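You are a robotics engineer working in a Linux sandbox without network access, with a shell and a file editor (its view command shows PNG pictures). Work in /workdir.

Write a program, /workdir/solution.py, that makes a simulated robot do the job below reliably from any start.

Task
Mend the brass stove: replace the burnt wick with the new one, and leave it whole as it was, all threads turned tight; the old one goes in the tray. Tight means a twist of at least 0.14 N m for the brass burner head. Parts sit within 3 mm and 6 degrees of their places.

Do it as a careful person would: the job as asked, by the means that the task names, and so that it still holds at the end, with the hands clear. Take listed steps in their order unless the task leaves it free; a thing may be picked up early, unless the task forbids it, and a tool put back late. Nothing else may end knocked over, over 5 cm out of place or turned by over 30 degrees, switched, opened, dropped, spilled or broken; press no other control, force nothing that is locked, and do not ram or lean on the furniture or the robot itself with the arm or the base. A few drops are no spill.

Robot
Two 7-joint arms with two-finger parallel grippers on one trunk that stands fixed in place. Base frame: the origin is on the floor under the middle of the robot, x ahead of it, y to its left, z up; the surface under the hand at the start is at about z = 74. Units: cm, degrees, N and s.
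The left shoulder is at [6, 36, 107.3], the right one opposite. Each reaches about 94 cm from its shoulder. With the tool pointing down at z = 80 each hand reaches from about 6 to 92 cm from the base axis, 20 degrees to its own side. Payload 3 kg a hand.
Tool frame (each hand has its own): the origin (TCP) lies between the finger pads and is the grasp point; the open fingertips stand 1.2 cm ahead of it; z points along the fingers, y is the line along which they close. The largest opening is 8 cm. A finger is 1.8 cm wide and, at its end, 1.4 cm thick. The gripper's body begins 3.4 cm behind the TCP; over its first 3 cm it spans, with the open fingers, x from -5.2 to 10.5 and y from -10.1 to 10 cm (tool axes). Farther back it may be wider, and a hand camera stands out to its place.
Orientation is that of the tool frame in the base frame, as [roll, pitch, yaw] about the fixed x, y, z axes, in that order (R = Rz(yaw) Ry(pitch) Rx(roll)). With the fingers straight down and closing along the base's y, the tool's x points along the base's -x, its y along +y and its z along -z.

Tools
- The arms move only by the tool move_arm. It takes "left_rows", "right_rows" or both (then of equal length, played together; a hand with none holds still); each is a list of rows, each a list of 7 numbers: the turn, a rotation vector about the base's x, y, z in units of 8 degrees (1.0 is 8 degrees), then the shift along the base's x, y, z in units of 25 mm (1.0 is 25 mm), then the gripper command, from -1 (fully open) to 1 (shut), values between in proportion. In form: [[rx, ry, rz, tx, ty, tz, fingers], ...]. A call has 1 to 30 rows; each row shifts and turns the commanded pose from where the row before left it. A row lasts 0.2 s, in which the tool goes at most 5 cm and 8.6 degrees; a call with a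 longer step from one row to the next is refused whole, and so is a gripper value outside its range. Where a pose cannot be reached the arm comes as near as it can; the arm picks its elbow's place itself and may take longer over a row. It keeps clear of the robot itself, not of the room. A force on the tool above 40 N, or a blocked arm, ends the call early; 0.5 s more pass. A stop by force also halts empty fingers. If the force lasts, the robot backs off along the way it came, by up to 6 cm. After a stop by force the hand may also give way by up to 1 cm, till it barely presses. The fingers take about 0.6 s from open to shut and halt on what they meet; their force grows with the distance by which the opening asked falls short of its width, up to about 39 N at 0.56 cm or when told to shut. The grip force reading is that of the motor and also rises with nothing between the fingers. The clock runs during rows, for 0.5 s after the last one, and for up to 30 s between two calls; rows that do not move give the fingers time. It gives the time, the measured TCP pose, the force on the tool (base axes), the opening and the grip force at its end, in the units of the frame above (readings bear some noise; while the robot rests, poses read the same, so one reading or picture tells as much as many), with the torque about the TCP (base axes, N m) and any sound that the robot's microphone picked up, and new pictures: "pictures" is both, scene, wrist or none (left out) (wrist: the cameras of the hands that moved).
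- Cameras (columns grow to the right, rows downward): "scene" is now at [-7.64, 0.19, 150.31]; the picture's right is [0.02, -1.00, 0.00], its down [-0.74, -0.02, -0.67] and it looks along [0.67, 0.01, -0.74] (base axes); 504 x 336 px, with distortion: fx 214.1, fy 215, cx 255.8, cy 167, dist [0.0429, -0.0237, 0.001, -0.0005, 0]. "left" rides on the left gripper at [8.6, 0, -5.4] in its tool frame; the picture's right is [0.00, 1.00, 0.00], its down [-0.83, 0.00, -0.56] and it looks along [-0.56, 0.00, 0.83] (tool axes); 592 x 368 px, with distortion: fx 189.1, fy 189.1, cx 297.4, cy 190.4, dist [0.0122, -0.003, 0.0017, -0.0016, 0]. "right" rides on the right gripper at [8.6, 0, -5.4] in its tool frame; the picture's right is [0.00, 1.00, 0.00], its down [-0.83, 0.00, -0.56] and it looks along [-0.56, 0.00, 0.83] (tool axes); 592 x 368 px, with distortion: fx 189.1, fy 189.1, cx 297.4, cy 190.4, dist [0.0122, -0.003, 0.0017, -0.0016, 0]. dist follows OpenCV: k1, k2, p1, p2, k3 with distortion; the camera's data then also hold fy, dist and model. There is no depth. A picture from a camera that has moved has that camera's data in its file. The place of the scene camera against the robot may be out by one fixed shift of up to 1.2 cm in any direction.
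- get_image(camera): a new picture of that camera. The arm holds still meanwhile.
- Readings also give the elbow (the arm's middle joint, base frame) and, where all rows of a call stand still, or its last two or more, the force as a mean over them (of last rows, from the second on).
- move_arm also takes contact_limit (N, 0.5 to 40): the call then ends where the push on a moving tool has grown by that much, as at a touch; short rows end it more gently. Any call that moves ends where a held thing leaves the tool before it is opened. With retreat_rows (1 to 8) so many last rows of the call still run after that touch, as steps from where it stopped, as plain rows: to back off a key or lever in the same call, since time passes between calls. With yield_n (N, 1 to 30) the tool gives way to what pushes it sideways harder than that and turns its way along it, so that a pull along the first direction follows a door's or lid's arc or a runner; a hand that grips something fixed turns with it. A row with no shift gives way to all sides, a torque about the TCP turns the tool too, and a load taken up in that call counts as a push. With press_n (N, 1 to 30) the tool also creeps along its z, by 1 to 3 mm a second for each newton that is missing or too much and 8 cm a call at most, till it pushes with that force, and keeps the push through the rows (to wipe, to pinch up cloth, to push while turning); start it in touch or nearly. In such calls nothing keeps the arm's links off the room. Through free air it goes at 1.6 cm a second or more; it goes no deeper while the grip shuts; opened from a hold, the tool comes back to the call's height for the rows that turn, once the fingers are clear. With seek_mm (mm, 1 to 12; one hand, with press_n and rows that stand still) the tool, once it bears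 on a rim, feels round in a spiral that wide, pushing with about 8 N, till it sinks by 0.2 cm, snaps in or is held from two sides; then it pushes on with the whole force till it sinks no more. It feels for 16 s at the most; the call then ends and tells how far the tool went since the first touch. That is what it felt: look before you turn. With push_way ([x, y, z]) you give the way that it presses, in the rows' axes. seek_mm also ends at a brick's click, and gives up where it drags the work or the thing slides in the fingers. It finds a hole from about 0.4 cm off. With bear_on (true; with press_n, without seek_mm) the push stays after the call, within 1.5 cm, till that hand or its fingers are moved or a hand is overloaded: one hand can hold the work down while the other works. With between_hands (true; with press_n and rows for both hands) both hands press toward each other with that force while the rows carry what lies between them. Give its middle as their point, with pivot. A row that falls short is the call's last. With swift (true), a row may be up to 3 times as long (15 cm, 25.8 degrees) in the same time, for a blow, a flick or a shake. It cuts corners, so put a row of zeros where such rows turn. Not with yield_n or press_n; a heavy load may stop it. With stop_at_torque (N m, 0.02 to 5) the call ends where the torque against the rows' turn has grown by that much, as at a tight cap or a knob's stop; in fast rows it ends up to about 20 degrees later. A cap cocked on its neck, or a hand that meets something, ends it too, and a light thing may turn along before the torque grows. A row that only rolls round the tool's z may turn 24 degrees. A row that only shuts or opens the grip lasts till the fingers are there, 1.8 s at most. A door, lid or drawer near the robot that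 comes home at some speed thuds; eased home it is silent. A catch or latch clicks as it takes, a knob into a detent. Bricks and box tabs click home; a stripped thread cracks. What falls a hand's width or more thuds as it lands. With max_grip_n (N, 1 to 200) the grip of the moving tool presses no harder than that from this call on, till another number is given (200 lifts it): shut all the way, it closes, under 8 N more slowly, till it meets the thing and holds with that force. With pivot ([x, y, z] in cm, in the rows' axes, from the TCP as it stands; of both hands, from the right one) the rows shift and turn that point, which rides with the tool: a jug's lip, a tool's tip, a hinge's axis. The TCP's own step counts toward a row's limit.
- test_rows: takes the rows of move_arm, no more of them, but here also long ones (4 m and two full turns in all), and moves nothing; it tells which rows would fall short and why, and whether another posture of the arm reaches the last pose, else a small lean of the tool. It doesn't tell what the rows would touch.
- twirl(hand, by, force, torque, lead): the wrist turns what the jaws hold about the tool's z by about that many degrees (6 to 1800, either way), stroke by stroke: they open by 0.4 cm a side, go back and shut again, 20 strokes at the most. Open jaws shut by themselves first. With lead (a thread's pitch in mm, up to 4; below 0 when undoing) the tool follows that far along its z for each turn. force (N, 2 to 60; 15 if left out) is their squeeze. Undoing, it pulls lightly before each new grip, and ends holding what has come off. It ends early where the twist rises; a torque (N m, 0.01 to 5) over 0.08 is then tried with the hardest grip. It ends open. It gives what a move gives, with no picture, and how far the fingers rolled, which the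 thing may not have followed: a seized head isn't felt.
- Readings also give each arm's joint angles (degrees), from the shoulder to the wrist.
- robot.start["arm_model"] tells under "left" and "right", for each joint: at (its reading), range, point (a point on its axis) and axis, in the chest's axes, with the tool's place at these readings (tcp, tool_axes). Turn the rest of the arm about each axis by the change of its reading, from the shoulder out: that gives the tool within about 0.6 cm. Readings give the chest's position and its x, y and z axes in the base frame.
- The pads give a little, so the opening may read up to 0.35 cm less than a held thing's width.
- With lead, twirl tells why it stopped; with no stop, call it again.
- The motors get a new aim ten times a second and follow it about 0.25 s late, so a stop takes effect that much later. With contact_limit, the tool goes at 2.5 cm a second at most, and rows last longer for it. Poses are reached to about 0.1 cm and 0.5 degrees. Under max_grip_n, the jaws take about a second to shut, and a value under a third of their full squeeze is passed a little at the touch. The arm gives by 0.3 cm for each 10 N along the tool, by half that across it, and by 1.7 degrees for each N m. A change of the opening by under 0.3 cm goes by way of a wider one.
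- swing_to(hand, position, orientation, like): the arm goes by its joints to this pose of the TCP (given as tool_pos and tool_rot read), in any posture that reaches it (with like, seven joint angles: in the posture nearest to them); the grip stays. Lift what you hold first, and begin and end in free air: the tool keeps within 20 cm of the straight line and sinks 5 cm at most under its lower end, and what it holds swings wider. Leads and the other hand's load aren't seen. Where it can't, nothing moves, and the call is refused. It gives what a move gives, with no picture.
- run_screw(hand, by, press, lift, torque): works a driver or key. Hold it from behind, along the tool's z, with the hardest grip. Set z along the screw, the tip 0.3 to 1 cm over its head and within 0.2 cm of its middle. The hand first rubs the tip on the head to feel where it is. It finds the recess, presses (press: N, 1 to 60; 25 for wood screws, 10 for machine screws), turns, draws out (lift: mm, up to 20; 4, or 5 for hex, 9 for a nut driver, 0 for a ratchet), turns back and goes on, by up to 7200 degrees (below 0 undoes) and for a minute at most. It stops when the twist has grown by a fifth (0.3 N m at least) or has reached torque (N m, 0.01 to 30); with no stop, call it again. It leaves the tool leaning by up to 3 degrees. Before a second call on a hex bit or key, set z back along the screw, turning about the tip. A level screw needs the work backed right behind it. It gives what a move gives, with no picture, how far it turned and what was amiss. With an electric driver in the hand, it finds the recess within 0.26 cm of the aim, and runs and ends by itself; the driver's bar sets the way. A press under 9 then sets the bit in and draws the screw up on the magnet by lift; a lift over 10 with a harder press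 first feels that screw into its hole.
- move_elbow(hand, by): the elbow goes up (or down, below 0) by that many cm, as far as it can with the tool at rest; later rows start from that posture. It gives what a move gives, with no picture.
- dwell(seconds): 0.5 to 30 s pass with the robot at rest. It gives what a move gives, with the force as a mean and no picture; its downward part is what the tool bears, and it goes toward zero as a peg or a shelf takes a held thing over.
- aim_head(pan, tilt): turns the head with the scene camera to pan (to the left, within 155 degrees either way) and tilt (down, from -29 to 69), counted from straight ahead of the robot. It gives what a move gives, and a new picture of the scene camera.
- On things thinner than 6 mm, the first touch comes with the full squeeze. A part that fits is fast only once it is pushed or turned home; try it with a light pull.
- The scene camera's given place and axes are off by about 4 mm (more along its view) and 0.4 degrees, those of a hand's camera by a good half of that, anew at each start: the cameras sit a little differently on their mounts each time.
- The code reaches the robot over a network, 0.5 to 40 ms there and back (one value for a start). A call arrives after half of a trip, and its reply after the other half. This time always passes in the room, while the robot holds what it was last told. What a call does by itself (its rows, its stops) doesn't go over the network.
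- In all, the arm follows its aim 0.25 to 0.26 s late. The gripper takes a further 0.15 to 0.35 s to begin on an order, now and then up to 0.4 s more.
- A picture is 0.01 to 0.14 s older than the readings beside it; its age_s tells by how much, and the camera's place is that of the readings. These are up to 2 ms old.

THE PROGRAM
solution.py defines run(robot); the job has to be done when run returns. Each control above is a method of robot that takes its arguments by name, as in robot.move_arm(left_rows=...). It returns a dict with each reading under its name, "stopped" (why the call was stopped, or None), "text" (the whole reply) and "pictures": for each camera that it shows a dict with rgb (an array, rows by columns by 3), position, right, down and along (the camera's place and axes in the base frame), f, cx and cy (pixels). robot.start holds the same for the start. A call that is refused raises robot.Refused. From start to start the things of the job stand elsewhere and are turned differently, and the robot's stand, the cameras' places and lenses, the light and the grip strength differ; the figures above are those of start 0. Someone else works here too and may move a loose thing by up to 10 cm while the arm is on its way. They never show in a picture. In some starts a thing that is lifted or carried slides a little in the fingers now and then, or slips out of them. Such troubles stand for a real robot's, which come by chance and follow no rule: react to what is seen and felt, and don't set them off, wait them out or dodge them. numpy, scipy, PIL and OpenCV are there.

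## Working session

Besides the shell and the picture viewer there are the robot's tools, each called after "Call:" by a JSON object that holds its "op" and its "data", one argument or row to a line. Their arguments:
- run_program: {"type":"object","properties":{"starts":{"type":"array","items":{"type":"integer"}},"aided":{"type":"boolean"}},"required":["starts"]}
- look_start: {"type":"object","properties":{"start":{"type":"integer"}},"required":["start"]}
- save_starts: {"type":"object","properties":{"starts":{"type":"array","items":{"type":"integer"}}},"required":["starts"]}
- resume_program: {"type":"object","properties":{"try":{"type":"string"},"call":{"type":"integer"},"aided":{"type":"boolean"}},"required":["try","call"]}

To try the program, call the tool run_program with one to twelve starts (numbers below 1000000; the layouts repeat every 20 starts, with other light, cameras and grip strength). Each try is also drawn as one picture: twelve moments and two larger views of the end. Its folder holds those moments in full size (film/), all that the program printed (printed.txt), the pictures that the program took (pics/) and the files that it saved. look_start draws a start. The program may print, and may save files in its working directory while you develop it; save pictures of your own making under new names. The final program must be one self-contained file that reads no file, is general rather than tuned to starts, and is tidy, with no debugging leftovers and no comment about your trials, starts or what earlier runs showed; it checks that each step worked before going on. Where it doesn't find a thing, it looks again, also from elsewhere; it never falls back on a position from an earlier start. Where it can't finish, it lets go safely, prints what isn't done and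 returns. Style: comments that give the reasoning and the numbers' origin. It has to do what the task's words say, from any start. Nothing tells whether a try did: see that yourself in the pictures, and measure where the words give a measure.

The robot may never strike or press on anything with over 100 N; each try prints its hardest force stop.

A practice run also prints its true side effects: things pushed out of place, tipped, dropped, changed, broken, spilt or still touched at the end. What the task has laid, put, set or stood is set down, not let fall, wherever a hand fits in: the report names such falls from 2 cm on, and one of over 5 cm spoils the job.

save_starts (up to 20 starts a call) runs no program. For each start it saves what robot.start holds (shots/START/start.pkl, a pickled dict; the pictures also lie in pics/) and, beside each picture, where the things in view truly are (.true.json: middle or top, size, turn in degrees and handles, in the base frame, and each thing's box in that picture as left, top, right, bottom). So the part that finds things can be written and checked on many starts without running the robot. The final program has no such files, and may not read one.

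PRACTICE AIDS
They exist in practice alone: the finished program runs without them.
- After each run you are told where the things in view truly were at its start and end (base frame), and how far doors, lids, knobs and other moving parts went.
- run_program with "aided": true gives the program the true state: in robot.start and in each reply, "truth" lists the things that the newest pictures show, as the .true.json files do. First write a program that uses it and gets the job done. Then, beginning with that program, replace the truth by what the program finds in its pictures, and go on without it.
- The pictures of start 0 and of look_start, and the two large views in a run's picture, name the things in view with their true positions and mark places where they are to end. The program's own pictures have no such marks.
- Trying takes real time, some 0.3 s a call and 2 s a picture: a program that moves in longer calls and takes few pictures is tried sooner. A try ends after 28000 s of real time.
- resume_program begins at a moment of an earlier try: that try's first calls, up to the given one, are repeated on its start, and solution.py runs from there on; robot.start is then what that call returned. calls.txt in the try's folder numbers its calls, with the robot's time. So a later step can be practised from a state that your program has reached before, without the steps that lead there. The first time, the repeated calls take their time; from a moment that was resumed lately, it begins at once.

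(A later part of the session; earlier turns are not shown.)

```bash
cd /workdir && cat src/e_bench.py src/f_job.py
```

```text
# ---------------------------------------------------------------- the bench

MARGIN = 2.0  # kept all round on the way; covers the arm's rounding of corners and a part's sliding
CELL = 0.5  # of the table's map


def disc(diameter):
    return cv2.getStructuringElement(cv2.MORPH_ELLIPSE, (round(diameter / CELL) | 1,) * 2)


def landing(part, grasp):
    """The lean that sets a part so held down as near to upright as it will lie: (cost, lean).

    A part let go within 20 degrees of a tilt that it rests at rocks over to that tilt.
    """
    leans = np.arange(LEANS[0], LEANS[1] + 1)
    x, _, z = grasp[:3, 2]
    tilts = np.degrees(np.arccos(np.clip(-x * np.sin(np.radians(leans)) - z * np.cos(np.radians(leans)), -1, 1)))
    off = np.abs(tilts[:, None] - part.rests)
    costs = (np.where(off < 20, part.rests, 200) + off).min(1) + 0.01 * np.abs(leans)
    return costs.min(), leans[costs.argmin()]


class Bench:
    """What is known of the table and its things, and the planning of moves among them."""

    def __init__(self):
        self.mat = TABLE
        self.parts = make_parts()
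        self.rest, self.outer, self.inner, self.head, self.burnt, self.fresh = self.parts
        self.fresh.seated = False
        self.tank = Body(TANK, None, ("brass", "rust"))
        self.board = Body(BOARD, None, ("wood",))
        self.tray = Body(TRAY, None, ("red",))
        self.cells = self.room = self.table = None
        self.clutter = np.zeros((0, 3))

    @property
    def axis(self):
        return self.tank.pose[:3, 3]

    def put_stove(self, pose):
        self.tank.pose = pose
        for part in self.parts:
            if part.seated:
                part.pose = pose

    def bodies(self, *but):
        return [body for body in (self.tank, self.tray, *self.parts) if body.pose is not None and body not in but]

    def around(self, place, *but):
        """The bodies near enough to hide something at that place."""
        return [body for body in self.bodies(*but) if apart(body.middle, place) < body.shape.radius + 12]

    def ground(self, points):
        """The height of the table, the board or the tray's floor under these points."""
        heights = np.full(len(points), self.mat)
        for body, top in ((self.board, BOARD_HEIGHT), (self.tray, TRAY_FLOOR)):
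            heights[body.distance(points * [1, 1, 0] + (self.mat + top / 2) * Z) < 0] = self.mat + top
        return heights

    def in_tray(self, part):
        return abs(self.ground(part.middle[None])[0] - self.mat - TRAY_FLOOR) < 0.01

    def off_stove(self, part):
        return apart(part.middle, self.axis) > 7.5 and not part.seated

    def in_place(self, part):
        """Whether it sits where it belongs, with a margin on the task's 3 mm and 6 degrees."""
        miss = part.middle - carry(self.tank.pose, part.shape.middle)
        return np.linalg.norm(miss) < 0.25 and tilt_of(part.pose) < 5

    # ------------------------------------------------------------ the map

    def chart(self, views):
        """Maps the board, the bare mat and the clutter behind the stove."""
        cells = grid(CELL, 40, 70) + [self.axis[0] + 10, self.axis[1] - 10, self.mat]
        self.cells = cells.reshape(161, 281, 3)
        self.find_box(self.board, views, self.mat + BOARD_HEIGHT, self.mat + BOARD_HEIGHT)
        # Where any one view sees the mat, nothing stands on it.
        bare = np.uint8(votes(views, cells, ("mat",))[0] > 0.5).reshape(161, 281)
        bare = cv2.morphologyEx(cv2.morphologyEx(bare, cv2.MORPH_CLOSE, disc(1)), cv2.MORPH_OPEN, disc(2))
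        self.room = CELL * cv2.distanceTransform(np.pad(bare, 1), cv2.DIST_L2, 5)[1:-1, 1:-1]
        # Anything broad behind the board, or not seen, is taken to be as tall as the leaflet there.
        behind = (cells[:, 0] > self.board.cloud[:, 0].max() + 1).reshape(bare.shape)
        clutter = cv2.morphologyEx((1 - bare) * behind, cv2.MORPH_OPEN, disc(5))
        rim = self.cells[clutter > cv2.erode(clutter, disc(1))][::2]
        self.clutter = (rim[:, None] + np.arange(1, 28, 2)[:, None] * Z).reshape(-1, 3)
        table = cv2.fillConvexPoly(0 * bare, cv2.convexHull(cv2.findNonZero(bare)), 1)
        self.table = cv2.erode(table * (1 - clutter), disc(2)) > 0

    def find_box(self, body, views, rim, height):
        """Places the board or the tray on the largest patch of its colour at its rim's height."""
        hits, seen = votes(views, self.cells.reshape(-1, 3) + (rim - self.mat) * Z, body.colours)
        mask = np.uint8(hits > np.maximum(0.5, 0.55 * seen)).reshape(self.cells.shape[:2])
        count, labels, stats, _ = cv2.connectedComponentsWithStats(cv2.morphologyEx(mask, cv2.MORPH_OPEN, disc(2)))
        if count > 1:
            patch = self.cells[labels == 1 + stats[1:, cv2.CC_STAT_AREA].argmax()]
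            middle, sides, angle = cv2.minAreaRect(np.float32(patch[:, :2]))
            if np.allclose(sorted(sides), np.ptp(body.shape.cloud, axis=0)[:2], rtol=0.25):
                body.pose = frame((*middle, height), wrap(angle + 90 * (sides[0] > sides[1]), 180) * Z)
                fit(body, views, [0.5, 0.5, 0, 0, 0, 3], [self.tank])
                return
        raise Mishap(f"no {body.colours[0]} thing of the right size is in view")

    def hiding_places(self):
        """Where a loose part's middle can be: just over the table, the board or the tank."""
        flat = self.cells[self.table]
        flat[:, 2] = self.ground(flat) + 1.1
        high = grid(CELL, 7, 7, 5) + self.axis + 9.5 * Z
        gap = self.tank.distance(high)
        return np.r_[flat[self.tank.distance(flat) > 0.5], high[(gap > 0.4) & ((gap < 1.5) | (apart(high, self.axis) < 2))]]

    # ------------------------------------------------------------ keeping clear

    def obstacles(self, *but):
        return np.concatenate([self.clutter, *[body.cloud for body in self.bodies(*but)]])

    def clearances(self, hand, stance_, opening, obstacles, loaded=True):
        """How far the gripper and its load are from the surfaces, and from the things on them."""
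        tool = pose_of(stance_)
        moving = [Body(gripper(round(opening, 1), True), tool)]
        if hand.load and loaded:
            moving.append(Body(hand.load.shape, tool @ hand.grasp))
        points = np.concatenate([body.cloud for body in moving])
        surface = points[:, 2].min() - self.mat
        if self.board.pose is not None:
            surface = min(surface, self.board.distance(points).min())
        return surface, min(body.distance(obstacles).min(initial=99) for body in moving)

    def lifted(self, hand, stance_, obstacles):
        """The stance raised until it is clear, and high enough to pass over a stray small part."""
        stance_ = stance_.copy()
        opening = max(hand.opening, hand.gap)
        while stance_[2] < self.mat + 45:
            surface, things = self.clearances(hand, stance_, opening, obstacles)
            lack = MARGIN - min(surface - 2, things)
            if lack <= 0:
                break
            stance_[2] += max(lack, 0.4)
        return stance_

    def route(self, hand, goals):
        """Straight up, across in plan no higher than needed (so a slip falls little), straight down."""
        line = [hand.aim]
        for goal in goals:
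            count = int(max(apart(goal, line[-1]) / 2.8, np.abs(goal - line[-1])[3:].sum() / 8)) + 1
            line += list(np.linspace(line[-1], goal, count + 1)[1:])
        obstacles = self.obstacles(hand.load)
        line = np.array([self.lifted(hand, stance_, obstacles) for stance_ in line])
        heights = np.max([line[:, 2], np.r_[line[1:, 2], 0], np.r_[0, line[:-1, 2]]], 0)
        line[:, 2] = np.minimum(np.maximum.accumulate(heights), np.maximum.accumulate(heights[::-1])[::-1])
        return [*line, goals[-1]]

    def can_lower(self, hand, goal, opening, obstacles, margin):
        """Whether the open gripper can come straight down to that stance, and the arm reaches it."""
        for height in (0, 1, 2.5, 4.5, 7, 10, 14):
            surface, things = self.clearances(hand, above(goal, height), opening, obstacles, loaded=False)
            if surface < 0.1 or things < margin:
                return False
        return hand.reaches(goal)

    # ------------------------------------------------------------ grips and places

    def grips(self, part):
        """Ways to take the part, as (cost, stance, width). The fingers always close level.

        A lean at the grip and the opposite one at setting down turn a fallen part by up to 74 degrees.
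        """
        axis, tilt = part.pose[:3, 2], tilt_of(part.pose)
        if part is self.rest:
            yaws = heading(part.pose[:3, 0]) + np.array([0, 120, 240])
        elif 12 < tilt < 168:
            yaws = heading(axis) + np.array([0, 180])
        else:
            yaws = np.arange(0, 360, 15)
        ways = []
        for yaw in yaws:
            square = np.degrees(np.arctan2(-axis @ level(yaw), axis[2]))  # the lean along the part's axis
            if LEANS[0] <= square <= LEANS[1]:
                hold = carry(part.pose, part.hold[2] * Z) + part.hold[0] * level(yaw)
                ways.append((0, stance(hold, yaw, square), part.width))
            if part is not self.rest:
                ways += [(15 + 3 * up + 0.05 * abs(lean), stance(carry(part.pose, part.waist) + up * Z, yaw, lean), part.width)
                         for lean in (0, 13, LEANS[1], -15, -30, LEANS[0]) for up in (0, 0.25, 0.5, 0.75, 1)]
        if part in (self.outer, self.inner) and abs(tilt - 90) < 12:  # by the ends, to get it out of a corner
            ways += [(40 + 3 * up + 0.05 * abs(lean), stance(part.middle + up * Z, yaw + 90, lean), np.ptp(part.shape.cloud[:, 2]))
                     for yaw in yaws for lean in (0, LEANS[1], -30) for up in (0, 0.3, 0.6)]
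        return [(cost + landing(part, squared(part, pose_of(goal)))[0] + 0.02 * abs(goal[3]), goal, width)
                for cost, goal, width in ways]

    def choose_grip(self, hand, part):
        """The best grip that is clear and in reach, as (stance, width); one that failed comes last."""
        ways = sorted(self.grips(part), key=lambda way: way[0] + 100 * sum(
            np.all(np.abs(way[1] - failed) < [1, 1, 1, 20, 10, 10]) for failed in part.failed_grips))
        if part.seated:  # the plain grip is made to fit there
            return next(((goal, width) for _, goal, width in ways if hand.reaches(goal)), None)
        obstacles = self.obstacles(part)
        for margin, play in ((0.6, 1.7), (0.1, 1.0)):
            for _, goal, width in ways:
                if self.can_lower(hand, goal, width + play, obstacles, margin):
                    return goal, width, width + play
        return None

    def resting(self, hand, spot, yaw):
        """The stance that lets the held part down on that spot."""
        goal = stance((0, 0, 0), yaw, landing(hand.load, hand.grasp)[1])
        part = Body(hand.load.shape, pose_of(goal) @ hand.grasp)
        fingers = Body(gripper(round(hand.opening, 1), True), pose_of(goal))
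        goal[:3] = spot - [*part.middle[:2], min(part.foot, fingers.foot - 0.15)]
        return goal

    def choose_spot(self, hand, near):
        """A place on the bare mat for the held part, as close to `near` as leaves room to work."""
        part = hand.load
        cost, lean = landing(part, hand.grasp)
        half = np.ptp(part.shape.cloud[:, 0]) / 2
        spots = self.cells[::4, ::4][self.room[::4, ::4] > half + 2.5]
        spots = spots[apart(spots, hand.shoulder) < 76]
        obstacles = self.obstacles(part)
        # One that is not yet upright must be taken again with the hand leaning, which needs more room.
        room = half + (5 if cost < 20 else 12)
        for spot in spots[np.argsort(apart(spots, near))]:
            if apart(obstacles, spot).min() > room:
                for yaw in (0, 90, 45, -45, 135) if lean else (np.clip(hand.aim[3], -45, 135), 0, 90):
                    if self.can_lower(hand, self.resting(hand, spot, yaw), hand.opening + 1.7, obstacles, 1):
                        return spot, yaw
        raise Stuck(f"there is no room to set the {part.name} down")


# ---------------------------------------------------------------- finding things

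# Camera stations as (yaw, lean, distance). Circling the stove shows how the camera sits on the hand.
ORBIT = ((0, 0, 19), (80, 0, 19), (160, 0, 19), (160, -30, 24), (80, -30, 19), (0, -30, 19), (0, 25, 24))
# Views from above as (x, y from the stove, yaw): the usual round, and a wider one to look again.
ROUNDS = (((0, 14, 0), (0, -8, 90), (0, -8, 170), (0, -36, 0)),
          ((5, -52, 40), (5, -30, 150), (8, -5, -40), (0, 28, 120), (5, 28, 0)))
FOUND = 0.95  # scores of best_fit: real parts reach 1 to 2, a shape on a bare surface under 0.6
LEVEL = [0.5, 0.5, 0, 0, 0, 5]  # the freedom of a thing that stands on a level surface


def lying(shape, middle, tilt, way):
    """The pose with the shape's middle at that point and its axis tilted towards that heading."""
    return frame(middle, tilt * level(way + 90)) @ frame(-shape.middle)


def settled(part, bench):
    """The part's pose tipped to the nearest tilt it rests at, with its foot on the surface."""
    tilt = min(part.rests, key=lambda rest: abs(rest - tilt_of(part.pose)))
    turn = (tilt - tilt_of(part.pose)) * level(heading(part.pose[:3, 2]) + 90)
    body = Body(part.shape, about(part.middle, turn) @ part.pose)
    return frame((bench.ground(part.middle[None])[0] - body.foot) * Z) @ body.pose


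def open_end_is_down(cap_, views):
    """A cap's outline is the same either way up, but its top is evenly lit and its hollow is not.

    The spread of ln(brightness) was under 0.07 over closed ends and 0.1 to 0.4 over open ones.
    """
    spots = grid(0.1, 2, 2)
    spots = spots[apart(spots, 0) < 0.34 * cap_.width]
    heights, evidence = cap_.shape.cloud[:, 2], 0
    for height, sign in ((heights.min(), -1), (heights.max(), 1)):
        end = carry(cap_.pose, spots + height * Z)
        for view in views:
            facing = sign * cap_.pose[:3, 2] @ unit(view.eye - end.mean(0))
            if facing > 0.2 and sample(view.open_pixels(), view.project(end)).min() > 0.5:
                spread = sample(view.tint, view.project(end))[:, 2].std()
                evidence += sign * facing * np.clip(0.095 - spread, -0.1, 0.1)
    return evidence >= 0


class Watch:
    """Moves the hands about the bench and keeps what is known of it up to date."""

    def __init__(self, robot):
        self.bench = Bench()
        self.right, self.left = Hand(robot, "right", -1), Hand(robot, "left", 1)
        self.hand = self.left  # the one at work; the other waits at its home
        self.first_views = []

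    def travel(self, *goals, gap=None, look=False):
        hand = self.hand
        hand.gap = hand.gap if gap is None else gap
        hand.move(self.bench.route(hand, goals), look=look)
        return hand.view() if look else None

    def use(self, hand):
        if hand is not self.hand:
            self.travel(self.hand.home)
            self.hand = hand
        if not hand.calibrated and self.bench.tank.pose is not None:
            self.calibrate()

    def view_of(self, target, yaw, lean, distance):
        """A picture with the camera aimed at the target, or from as near to there as the arm gets."""
        hand, goal = self.hand, stance((0, 0, 0), yaw, lean)
        goal[:3] = target - carry(pose_of(goal) @ CAMERA, distance * Z)
        hand.gap = 8
        for _ in range(12):
            goal = self.bench.lifted(hand, goal, self.bench.obstacles())
            if hand.reaches(goal):
                return self.travel(goal, look=True)
            goal[:2] += 3 * unit((np.array([45, hand.shoulder[1], 0]) - goal[:3]) * [1, 1, 0])[:2]
        return hand.look()

    def overview(self, stations):
        self.use(self.right)
        return [self.view_of(self.bench.axis + [x, y, 0], yaw, -20, 34) for x, y, yaw in stations]

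    # ------------------------------------------------------------ the stove

    def core(self, *but):
        """The tank with what sits on it without play."""
        bench = self.bench
        parts = [part for part in (bench.burnt, bench.fresh, bench.head) if part.seated and part not in but]
        return Body(joined(TANK, *[part.shape for part in parts]), bench.tank.pose), parts

    def find_stove(self):
        bench = self.bench
        self.use(self.right)
        shape = joined(TANK, *[part.shape for part in bench.parts if part.seated])
        foot = bench.mat + BOARD_HEIGHT
        places = grid(1, 30, 50) + [60, 0, foot + 4]
        for x, y, yaw in ((58, -8, 0), (50, -30, 0), (50, 15, 0), (55, -8, 90)):
            view = self.view_of(np.array([x, y, foot]), yaw, -10, 43)
            hits, _ = votes([view], places, ("brass",), blur=3)
            for place in peaks(places, hits, 0.25, 3, 10):
                stove = Body(shape, None)
                poses = [frame((*place[:2], foot), turn * Z) for turn in range(0, 360, 15)]
                if best_fit(stove, poses, [view], grid(0.4, 3.6, 3.6), LEVEL, blur=1.5) > 0.75:
                    bench.put_stove(stove.pose)
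                    return
        raise Stuck("the stove is nowhere to be seen")

    def calibrate(self):
        """Fits the camera's seat on the hand and the stove's place together, from all round."""
        bench, hand = self.bench, self.hand
        if hand.mat_tint is None:
            self.view_of(bench.axis, 0, -10, 43)
        views = [self.view_of(bench.axis + 12.5 * Z, *station) for station in ORBIT]
        # The pot rest's thin, dark lines make the best mark while it is on.
        mark = Body(REST, bench.tank.pose) if bench.rest.seated else self.core()[0]
        first = not self.right.calibrated
        sweep(mark, views, grid(0.25, 1, 1, 1.5 * first), blur=1.5)
        for _ in range(2):
            quality = fit(mark, views, [1, 1, first, 0, 0, 5], with_mount=True)
        if quality < 0.4:
            raise Mishap("the stove's outline does not fit its pictures")
        hand.calibrated = True
        bench.mat = mark.pose[2, 3] - BOARD_HEIGHT
        bench.put_stove(mark.pose)
        self.sight_stove(views, turns=(0, 120, 240))

    def sight_stove(self, views, turns=(0,), but=()):
        """Measures the stove again near where it was."""
        bench = self.bench
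        core, parts = self.core(*but)
        others = bench.around(bench.axis, bench.tank, *parts)
        poses = [core.pose @ frame(turn=turn * Z) for turn in turns]
        if best_fit(core, poses, views, grid(0.15, 0.9, 0.9), LEVEL, others) < 0.6:
            self.stove_lost = True
            raise Mishap("the stove is not where it was")
        # What matters most is the burner's axis, so its own edges have the last word.
        burner = Body(joined(Shape(STEM) if False else BURNER, *[part.shape for part in parts]), core.pose)
        fit(burner, views, [0.05, 0.05, 0, 0, 0, 0], others)
        bench.put_stove(burner.pose)
```

```bash
cd /workdir && cat dev/env2.py dev/ds.py; cat /tmp/s8.py; cat mk.sh
```

```text
import sys,time,glob; sys.path.insert(0,'/workdir/dev')
from ds import *
for f in sorted(glob.glob('/workdir/src/*.py')): exec(compile(open(f).read(),f,'exec'))
np.set_printoptions(precision=2, suppress=True, linewidth=200)
def six(T): return np.r_[T[:3,3],turn_of(T)]
class FakeHand:
    def __init__(s,mount=np.eye(4)): s.mount=mount; s.mat_tint=None
    def view(s,l):
        s.pose=frame(l['pos']); s.pose[:3,:3]=l['rot']; s.opening=float(l['opening']); return View(pic(l),s)
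def draw(view,bodies,box=None,sc=4,others=()):
    P=[]
    for b in bodies:
        o=Outline(view,b,[x for x in list(bodies)+list(others) if x is not b]); P.append((o.pixels(b.pose),o.contour))
    al=np.concatenate([p for p,_ in P])
    if box is None:
        if not len(al): return np.zeros((10,10,3))
        lo=np.maximum(al.min(0)-8,0).astype(int); hi=np.minimum(al.max(0)+8,view.size).astype(int); box=(*lo,*hi)
    x0,y0,x1,y1=box
    if sc>20: sc=sc/max(x1-x0,y1-y0)
    im=cv2.resize(np.uint8(255*(view.rgb[y0:y1,x0:x1]/255)**0.7),None,fx=sc,fy=sc,interpolation=cv2.INTER_CUBIC)
    for p,c in P:
        for q,k in zip(p,c): cv2.circle(im,tuple(np.int32(((q-[x0,y0]+0.5)*sc-0.5)*16)),16,(0,255,0) if k else (255,0,255),-1,cv2.LINE_AA,4)
    return im
def true_stove(l):
    t=truth(l,'tank'); a=t['yaw']+90
    return frame(np.r_[(np.array(t['centre'])+0.83*level(a))[:2],75.2],(0,0,a))
import pickle, cv2, numpy as np
_c={}
def log(run):
    if run not in _c:
        L=pickle.load(open(f'/workdir/runs/{run}/log.pkl','rb'))
        _c.clear(); _c[run]=L
    return _c[run]
def pic(l):
    p=dict(l['pic']); p['rgb']=cv2.imdecode(p['png'],1); return p
def truth(l,key):
    return next((t for t in l['truth'] if key in t['name'] and 'centre' in t),None)
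def sheet(ims,cols,out,labels=None,sc=1,flip=True):
    o=[]
    for i,im in enumerate(ims):
        im=np.ascontiguousarray(im[::-1,::-1,::-1] if flip else im[...,::-1])
        im=np.clip(im,0,255).astype(np.uint8)
        if sc!=1: im=cv2.resize(im,None,fx=sc,fy=sc,interpolation=cv2.INTER_CUBIC if sc>1 else cv2.INTER_AREA)
        if labels: cv2.putText(im,str(labels[i]),(3,12),0,0.4,(0,255,255),1)
        o.append(im)
    h=max(i.shape[0] for i in o);w=max(i.shape[1] for i in o); rows=(len(o)+cols-1)//cols
    M=np.zeros((rows*h,cols*w,3),np.uint8)
    for k,i in enumerate(o): M[k//cols*h:k//cols*h+i.shape[0],k%cols*w:k%cols*w+i.shape[1]]=i
    cv2.imwrite(f'/workdir/view/{out}.png',M)
exec(open('/workdir/dev/env2.py').read())
M=pickle.load(open('/workdir/dev/mounts.pkl','rb'))
def posed(shape, middle, tilt, way):
    return frame(middle, tilt * level(way + 90)) @ frame(-shape.middle)
def attitudes(most):
    return [(tilt, way) for tilt in np.arange(0, most + 1, 22.5)
            for way in 360 * steps(360 * np.sin(np.radians(tilt)), 25)]
P=dict(zip(('rest','outer','inner','burner','burnt','new wick'),make_parts()))
def ends(part,views):
    out=[]
    zs=part.shape.edges[:,0,2]; r=part.width/2
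    disc=grid(r/8,r,r); disc=disc[apart(disc,0)<0.68*r]
    for z,s in ((zs.min(),-1),(zs.max(),1)):
        pts=carry(part.pose,disc+z*Z); o=[]
        for v in views:
            c=s*part.pose[:3,2]@unit(v.eye-pts.mean(0))
            if c>0.25:
                t=sample(v.tint,v.project(pts))[:,2]-v.hand.mat_tint[2]; o.append('%.2f:%.2f/%.2f'%(c,t.mean(),t.std()))
        out.append(o)
    return out
ims=[];lab=[];res=[]
for s in eval(sys.argv[1]):
    L=log(f'009_start{s}'); H=FakeHand(M[s]); v=H.view(L[1]); pts=grid(1,20,40)+[62,-10,74]; px=v.project(pts)
    H.mat_tint=np.median(sample(v.tint,px[sample(v.open_pixels(),px)>0.9]),0)
    for k,part in list(P.items())[1:]:
        ls=[l for l in L if l['tag']=='near '+k]
        if not ls or truth(ls[-1],k) is None: continue
        t=truth(ls[-1],k); V=[H.view(l) for l in ls]; t0=time.time()
        pts=np.array(t['centre'])+[1,-1,0.5]+grid(0.25,3,3,2)
        tank=Body(TANK,true_stove(L[37])); known=[tank] if k in('burner','outer') else []
        h,n=votes(V,pts,part.colours,known,blur=0.6*part.shape.radius); sc=h/(n+0.5); mid=pts[sc.argmax()]
        board=Body(BOARD,frame((-1,-2,0))@true_stove(L[1]))
        poses=[posed(part.shape,mid,*a) for a in attitudes(180 if k=='burner' else 90)]
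        qf=best_fit(part,poses,V,grid(0.25,0.75,0.75,1.25),[1,1,1,20,20,20],[tank],blur=1.5); free=part.pose
        ground=75.2 if board.distance(np.r_[mid[:2],74.8][None])[0]<0 else 74.0
        poses=[posed(part.shape,mid,tl,w) for tl in part.rests for w in 360*steps(360*np.sin(np.radians(tl)),15)]
        poses=[frame((0,0,ground-Body(part.shape,p).foot))@p for p in poses]
        q=best_fit(part,poses,V,grid(0.15,1.2,1.2),[1,1,0,0,0,20],[tank]); qr=q
        if qf>q+0.1: part.pose=free
        e=''
        if k in('outer','inner'):
            e=ends(part,V)
        print(s,k,'sc %.2f'%sc.max(),mid-t['centre'],'free %.2f rest %.2f'%(qf,qr),part.middle-t['centre'],'tilt %.0f/%d'%(tilt_of(part.pose),t['tilt']),'foot %.2f'%part.foot,'%.1fs'%(time.time()-t0),e,flush=True)
        if k in('outer','inner','burner'): ims.append(draw(V[1],[part],sc=200)); lab.append(f'{s} {k} {t["tilt"]}')
sheet(ims,7,'out'+sys.argv[2],lab)
#!/bin/bash
cat dev/lib2.py dev/$1.py > solution.py
```

```bash
cd /workdir && cat dev/lib2.py dev/a1.py; ls runs; ls runs/009_start9 | head -20; head -30 runs/009_start9/calls.txt
```

```text
import numpy as np, cv2, pickle
from scipy.spatial.transform import Rotation as Rot
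np.set_printoptions(precision=2, suppress=True, linewidth=200)
DOWN=Rot.from_euler('y',180,degrees=True)
def attitude(yaw,tilt=(0,0)):
    return Rot.from_euler('z',yaw,degrees=True)*Rot.from_rotvec([tilt[0],tilt[1],0],degrees=True)*DOWN
LOG=[]
def dump(): pickle.dump(LOG,open('log.pkl','wb'))
class Hand:
    def __init__(s,robot,side,g=-1.):
        s.robot=robot; s.side=side; s.last=robot.start; s.g=g; s.yaw=0.; s.sync(); s.seen={}
    def read(s,k): return s.last[s.side+'_'+k]
    pos=property(lambda s:np.array(s.read('tool_pos'),float))
    rot=property(lambda s:Rot.from_euler('xyz',s.read('tool_rot'),degrees=True))
    force=property(lambda s:np.array(s.read('wrist_force')))
    torque=property(lambda s:np.array(s.read('torque')))
    opening=property(lambda s:s.read('opening'))
    def sync(s):
        s.aim=s.pos
        q=(s.rot*DOWN.inv()).as_quat(); y=np.degrees(2*np.arctan2(q[2],q[3]))
        s.yaw+= (y-s.yaw+180)%360-180
        s.tilt=(Rot.from_euler('z',-s.yaw,degrees=True)*s.rot*DOWN.inv()).as_rotvec(degrees=True)[:2]
    def show(s,tag=''):
        l=s.last
        extra=[x[:140] for x in l['text'].split('\n') if not x.startswith(('left_','right_','right joints','left joints','stopped','time','chest','head pan'))]
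        print('%-9s t%.0f'%(tag,l['time']),s.pos,s.read('tool_rot'),'F',s.force,'T',s.torque,'op',s.opening,s.read('finger_force'),(l['stopped'] or '')[:110],extra or '')
    def send(s,rows,**kw):
        s.last=s.robot.move_arm(**{s.side+'_rows':[[float(v) for v in r] for r in rows]},**kw)
        if s.last['stopped'] and 'as much as was asked' not in s.last['stopped']: s.show('!!STOP')
        if 'out of reach' in s.last['text']: s.show('!!REACH')
        return s.last
    def go(s,pos=None,yaw=None,tilt=None,gap=None,step=3.,turn=8.,still=0,**kw):
        if gap is not None: s.g=float(np.clip(1-gap/4,-1,1))
        pos=s.aim if pos is None else np.array(pos,float); yaw=s.yaw if yaw is None else yaw; tilt=s.tilt if tilt is None else np.array(tilt,float)
        n=int(max(1,np.ceil(np.linalg.norm(pos-s.aim)/step),np.ceil((abs(yaw-s.yaw)+np.linalg.norm(tilt-s.tilt))/turn)))
        A=[attitude(s.yaw+(yaw-s.yaw)*i/n,s.tilt+(tilt-s.tilt)*i/n) for i in range(n+1)]
        rows=[[*((b*a.inv()).as_rotvec(degrees=True)/8),*((pos-s.aim)/n/2.5),s.g] for a,b in zip(A,A[1:])]+[[0]*6+[s.g]]*still
        y0=s.yaw
        for i in range(0,len(rows),30):
            s.send(rows[i:i+30],**kw)
            if s.last['stopped'] or 'out of reach' in s.last['text']:
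                s.yaw=(y0+yaw)/2
                t=s.tilt; s.sync()
                if s.last['stopped'] and 'as much as was asked' in s.last['stopped']:
                    s.aim[:2]=pos[:2]; s.tilt=t
                    if yaw==y0: s.yaw=yaw
                return False
        s.aim,s.yaw,s.tilt=pos,yaw,tilt
        if 'press_n' in kw: s.aim[2]=s.pos[2]-0.03*kw['press_n']
        return True
    def up(s,z,**kw): return s.go([*s.aim[:2],z],**kw)
    def grip(s,gap,**kw): return s.go(gap=gap,**kw)
    def look(s,*names,tag='',cam=None):
        cam=cam or s.side
        r=s.robot.get_image(camera=cam)
        p=dict(r['pictures'][cam]); p['png']=cv2.imencode('.png',p.pop('rgb'))[1]
        LOG.append(dict(tag=tag,cam=cam,side=s.side,pic=p,truth=r.get('truth'),pos=s.pos,rot=s.rot.as_matrix(),opening=s.opening,time=s.last['time'],keys=list(r.keys()) if not LOG else None))
        for t in r.get('truth',[]):
            s.seen[t['name']]=t
            if any(k in t['name'] for k in names):
                print('      *',t['name'],t.get('centre'),t.get('yaw'),t.get('tilt'),'in hand',s.rot.inv().apply(np.array(t['centre'])-s.pos))
        return r['pictures'][cam]
    def where(s,key):
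        return next(t for n,t in s.seen.items() if key in n and 'centre' in t)
class Fail(Exception): pass
def rz(a,v): return Rot.from_euler('z',a,degrees=True).apply(v)
def axis(H):
    t=H.where('tank'); a=t['yaw']+90
    return (np.array(t['centre'])+rz(a,[0.83,0,0]))[:2],a
def pick(H,key,z,gap,yaw=0,off=(0,0,0),force=200,lift=97,over=None):
    for k in range(3):
        c=np.array(H.where(key)['centre'])+off
        H.go([*c[:2],over or max(z+7,93)],yaw,(0,0),gap=gap); H.look(key)
        c2=np.array(H.where(key)['centre'])+off
        if np.linalg.norm(c2-c)<0.5: break
        print('!!MOVED',key,c,c2)
    H.go([*c2[:2],z+2.5]); H.up(z,contact_limit=5); H.show('at '+key[:6])
    H.grip(0,max_grip_n=force); H.show('grip'); H.look(key)
    H.up(z+2.5,step=0.6); H.up(lift); H.show('lifted'); H.look(key)
    if H.opening<0.2: raise Fail(key)
def put(H,key,xy,z,gap,yaw=0,off=(0,0,0),above=2.,back=97):
    H.go([*(np.array(xy)+off[:2]),H.aim[2]],yaw); H.look(key)
    if H.opening<0.2: raise Fail(key)
    H.up(z+above); H.look(key,'tank')
    if H.opening<0.2: raise Fail(key)
    c=np.array(H.where(key)['centre'])
    H.go(H.aim+[*(xy-c[:2]),0])
    H.up(z-0.3,step=0.25,contact_limit=3); H.show('put '+key[:5]); print('      dz %.2f'%(H.pos[2]-z))
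    if gap:
        H.grip(gap); H.up(H.aim[2]+2,step=1); H.up(back); H.look(key,'tank')
def job(robot):
    R=Hand(robot,'right'); L=Hand(robot,'left')
    for t in robot.start['truth']: R.seen[t['name']]=t
    L.seen=R.seen
    L.go([45,45,115],0,(0,0))
    R.go([45,-45,115],0,(0,0))
    robot.aim_head(pan=0,tilt=50)
    S=np.array(R.where('burner')['centre'][:2])
    R.go([*(S+[0,-20]),108]); R.look('new wick')
    for yaw in (0,90,170,90,0):
        R.go([*S,97],yaw,turn=20 if yaw else 8)
        if yaw!=90 or R.last['time']<1e9: R.look()
    P=dict(rest=S+[0,-48],outer=S+[8,-30],inner=S+[1,-31],head=S+[-6,-31])
    W=np.array(R.where('new wick')['centre'][:2])
    if W[1]-S[1]<-22: P.update(outer=S+[6,-17],inner=S+[0,-17],head=S+[-5.9,-14.1]); zs=75.2
    else: zs=74.
    pick(R,'rest',91.2,1.8,off=(2.15,0,0),lift=105)
    put(R,'rest',P['rest'],87.6,2,off=np.array([2.15,0,0]))
    pick(R,'outer',88.5,5.2,force=20); put(R,'outer',P['outer'],zs+2.1,5.2)
    pick(R,'inner',88.4,3.6,force=20); put(R,'inner',P['inner'],zs+2.0,3.6)
    # unscrew
    S=np.array(R.where('burner')['centre'][:2])
    R.go([*S,94],0,gap=5.6); R.look('burner','tank'); S=np.array(R.where('burner')['centre'][:2])
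    R.go([*S,89],-30); R.up(86.5,contact_limit=5); R.grip(0,max_grip_n=200); R.show('head')
    R.go(still=3,press_n=18); R.go(yaw=10,turn=4,press_n=18); R.show('broke')
    for k in range(9):
        R.go(yaw=150,turn=22,press_n=8); R.show('undo'); z=R.aim[2]
        if k==8: break
        R.grip(5.6); R.go([*S,86.5],-30,turn=8 if k==0 else 8); R.grip(0)
        if k%2: R.look('burner','tank')
    R.look('burner','tank')
    R.go([*S,R.aim[2]+1.5],step=0.25,contact_limit=3); R.show('pull'); R.look('burner','tank')
    R.up(95); R.go(yaw=0); R.look('burner','tank')
    zh=R.pos[2]-R.where('burner')['foot_top_z'][0]
    put(R,'burner',P['head'],zs+zh,5.6,yaw=90 if zs>75 else 0)
    # old wick
    S=np.array(R.where('burnt')['centre'][:2]); T=np.array(R.where('tray')['centre'][:2])
    R.go([*S,92],0); R.look('burnt','tank')
    H=R
    if np.linalg.norm(T-[6,-36])>np.linalg.norm(S-[6,36]):
        H=L; R.go([50,-45,110])
    H.go([*S,98],0)
    pick(H,'burnt',83.8,5.2,force=15,over=91,lift=92)
    put(H,'burnt',T,74.4+1.8,4.8)
    if H is L: L.go([45,45,115])
    R.go([*S,98],0); R.go([*S,91]); R.look('tank','new wick'); R.up(97)
    w=R.where('new wick'); 
    yaw=90
    if w['tilt']>5:
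        yaw=0 if w['centre'][0]<S[0]-11.8 and w['centre'][1]>S[1]-18 else 90
        pick(R,'new wick',76.6,6,yaw=yaw,force=15,lift=85)
        put(R,'new wick',S+[-12,-26],76.6,6,yaw=90,back=90); w=R.where('new wick'); yaw=90
    pick(R,'new wick',w['foot_top_z'][0]+1.8,6,yaw=yaw,force=15,lift=93)
    S,a=axis(R)
    put(R,'new wick',S,83.8,5.2,above=3.6)
    # head
    zs_=R.where('burner')['foot_top_z'][0]
    pick(R,'burner',zs_+2.1,5.6,yaw=90 if zs>75 else 0,lift=95)
    S=np.array(R.where('new wick')['centre'][:2])
    put(R,'burner',S,86.7,0,yaw=150,above=1.5)
    for k in range(12):
        ok=R.go(yaw=-30,turn=12,press_n=12,stop_at_torque=0.1); R.show('do up'); R.look('burner','tank')
        if not ok: break
        R.grip(5.6); R.go([*S,86.6],150); R.grip(0)
    for k in range(12):
        R.go(yaw=R.yaw-2,press_n=20,still=1); R.show('tight')
        if R.torque[2]>0.24: break
    R.look('burner','tank')
    R.grip(5.6); R.up(95); R.go(yaw=0); R.look('burner','tank')
    S=np.array(R.where('burner')['centre'][:2])
    pick(R,'inner',zs+2.0,3.6,force=20); put(R,'inner',S,88.4,3.6)
    pick(R,'outer',zs+2.1,5.2,force=20); put(R,'outer',S,88.5,5.2,above=2.6)
    S=np.array(R.where('burner')['centre'][:2]); a=axis(R)[1]
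    pick(R,'rest',87.6,1.8,off=(2.15,0,0),lift=105)
    put(R,'rest',S+[0.05,0],91.2,2,yaw=a,off=np.array([2.15,0,0]),above=3)
    R.look('rest','cap','wick','burner')
    R.up(105)
def run(robot):
    try: job(robot)
    except Fail as e: print('FAIL',e)
002_start0
003_start0
004_start0
005_start0
006_start0
007_start0
008_start1
008_start2
008_start3
008_start4
008_start5
008_start6
008_start7
008_start8
009_start10
009_start11
009_start12
009_start13
009_start14
009_start15
009_start16
009_start17
009_start18
009_start9
010_start2
calls.txt
film
film.png
log.pkl
pics
printed.txt
solution.py
1 2.4 s move_arm
2 4.1 s move_arm
3 5.1 s aim_head
4 5.2 s get_image
5 9.1 s move_arm
6 9.1 s get_image
7 10.5 s move_arm
8 10.5 s get_image
9 13.0 s move_arm
10 13.1 s get_image
11 15.6 s move_arm
12 15.6 s get_image
13 17.0 s move_arm
14 17.0 s get_image
15 19.5 s move_arm
16 19.6 s get_image
17 20.8 s move_arm
18 20.8 s get_image
19 24.6 s move_arm
20 24.6 s get_image
21 26.0 s move_arm
22 27.5 s move_arm
23 27.6 s get_image
24 29.9 s move_arm
25 31.0 s move_arm
26 31.0 s get_image
27 32.5 s move_arm
28 32.6 s get_image
29 34.5 s move_arm
30 34.5 s get_image
```

View /workdir/start0/pics/000_scene.png

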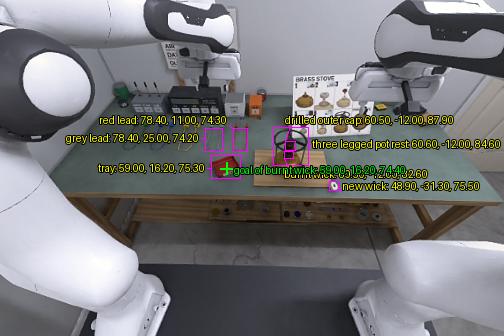

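```bash
cd /workdir && grep -v '^      \*' runs/009_start10/printed.txt | cut -c1-210 | head -120
```

```text
!!REACH   t22 [67.26 -5.53 97.9 ] [180.0, -29.8, -140.1] F [ 0.4  0.2 -0.3] T [-0.03 -0.01  0.03] op 7.99 0.1  ['right hand out of reach, approached as far as the arm can: row 6 (row 6: the arm is stretched; sh
rest down t44 [ 67.46 -49.01  87.31] [-179.8, 0.0, -179.9] F [-0.1  0.3 -2.2] T [ 0.   -0.03  0.  ] op 0.48 26.4 stopped in row 6 (right hand): the force on the tool changed by as much as was asked; the command
drop 5.5  t59 [ 65.81 -19.09  91.24] [-179.8, 0.1, -179.9] F [0.7 0.8 0.3] T [ 0.02  0.01 -0.01] op 5.46 0.0  ['heard: thud, thud']
drop 3.7  t73 [ 63.91 -18.68  90.38] [179.8, 0.0, 180.0] F [-0.7 -0.2  0.4] T [-0.02  0.01 -0.01] op 3.99 0.1  
undo      t89 [65.5  -7.12 86.59] [-179.7, -0.2, -30.0] F [3.  2.3 5. ] T [-0.03 -0.04  0.02] op 4.37 26.4  
undo      t99 [65.45 -7.03 86.36] [-180.0, 0.1, -30.1] F [ 0.7 -2.5  6.9] T [-0.03  0.08  0.01] op 4.33 27.3  
undo      t108 [65.47 -7.   86.34] [179.7, -0.1, -30.1] F [-3.1 -1.2  5.9] T [-0.01  0.08  0.05] op 4.37 26.9  
undo      t118 [65.45 -7.   86.32] [-179.6, 0.1, -29.9] F [-1.7 -1.3  7.1] T [-0.05  0.07  0.03] op 4.35 27.0  
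undo      t127 [65.43 -6.98 86.41] [179.7, -0.1, -30.0] F [-3.5 -0.6  5.6] T [-0.03  0.04  0.07] op 4.36 26.4  
undo      t136 [65.45 -6.99 86.36] [-179.8, 0.0, -29.9] F [-3.6  0.7  6.4] T [-0.04  0.09  0.  ] op 4.33 27.5  
undo      t145 [65.5  -6.99 86.25] [-179.9, 0.2, -30.1] F [-4.9  1.1  5.6] T [-0.06  0.02  0.01] op 4.36 26.7  
free      t147 [65.51 -7.01 86.25] [-179.9, 0.2, -29.9] F [-4.2  1.   4.7] T [-0.04  0.08 -0.06] op 4.36 26.9  
drop 3.2  t154 [ 71.19 -17.68  88.06] [179.8, 0.2, 179.7] F [-0.4  0.3  0.7] T [-0.01 -0.02  0.01] op 6.54 0.1  
drop 4.2  t173 [ 63.76 -19.11  87.4 ] [-180.0, 0.0, 179.9] F [-0.4  0.  -0.6] T [-0.03  0.    0.01] op 5.51 0.1  
dropped rest 0.01 t249 [ 64.13 -20.34  95.59] [-179.8, -0.2, -179.8] F [ 0.4 -0.2 -0.2] T [-0.01  0.03 -0.02] op 3.0 0.1  
```

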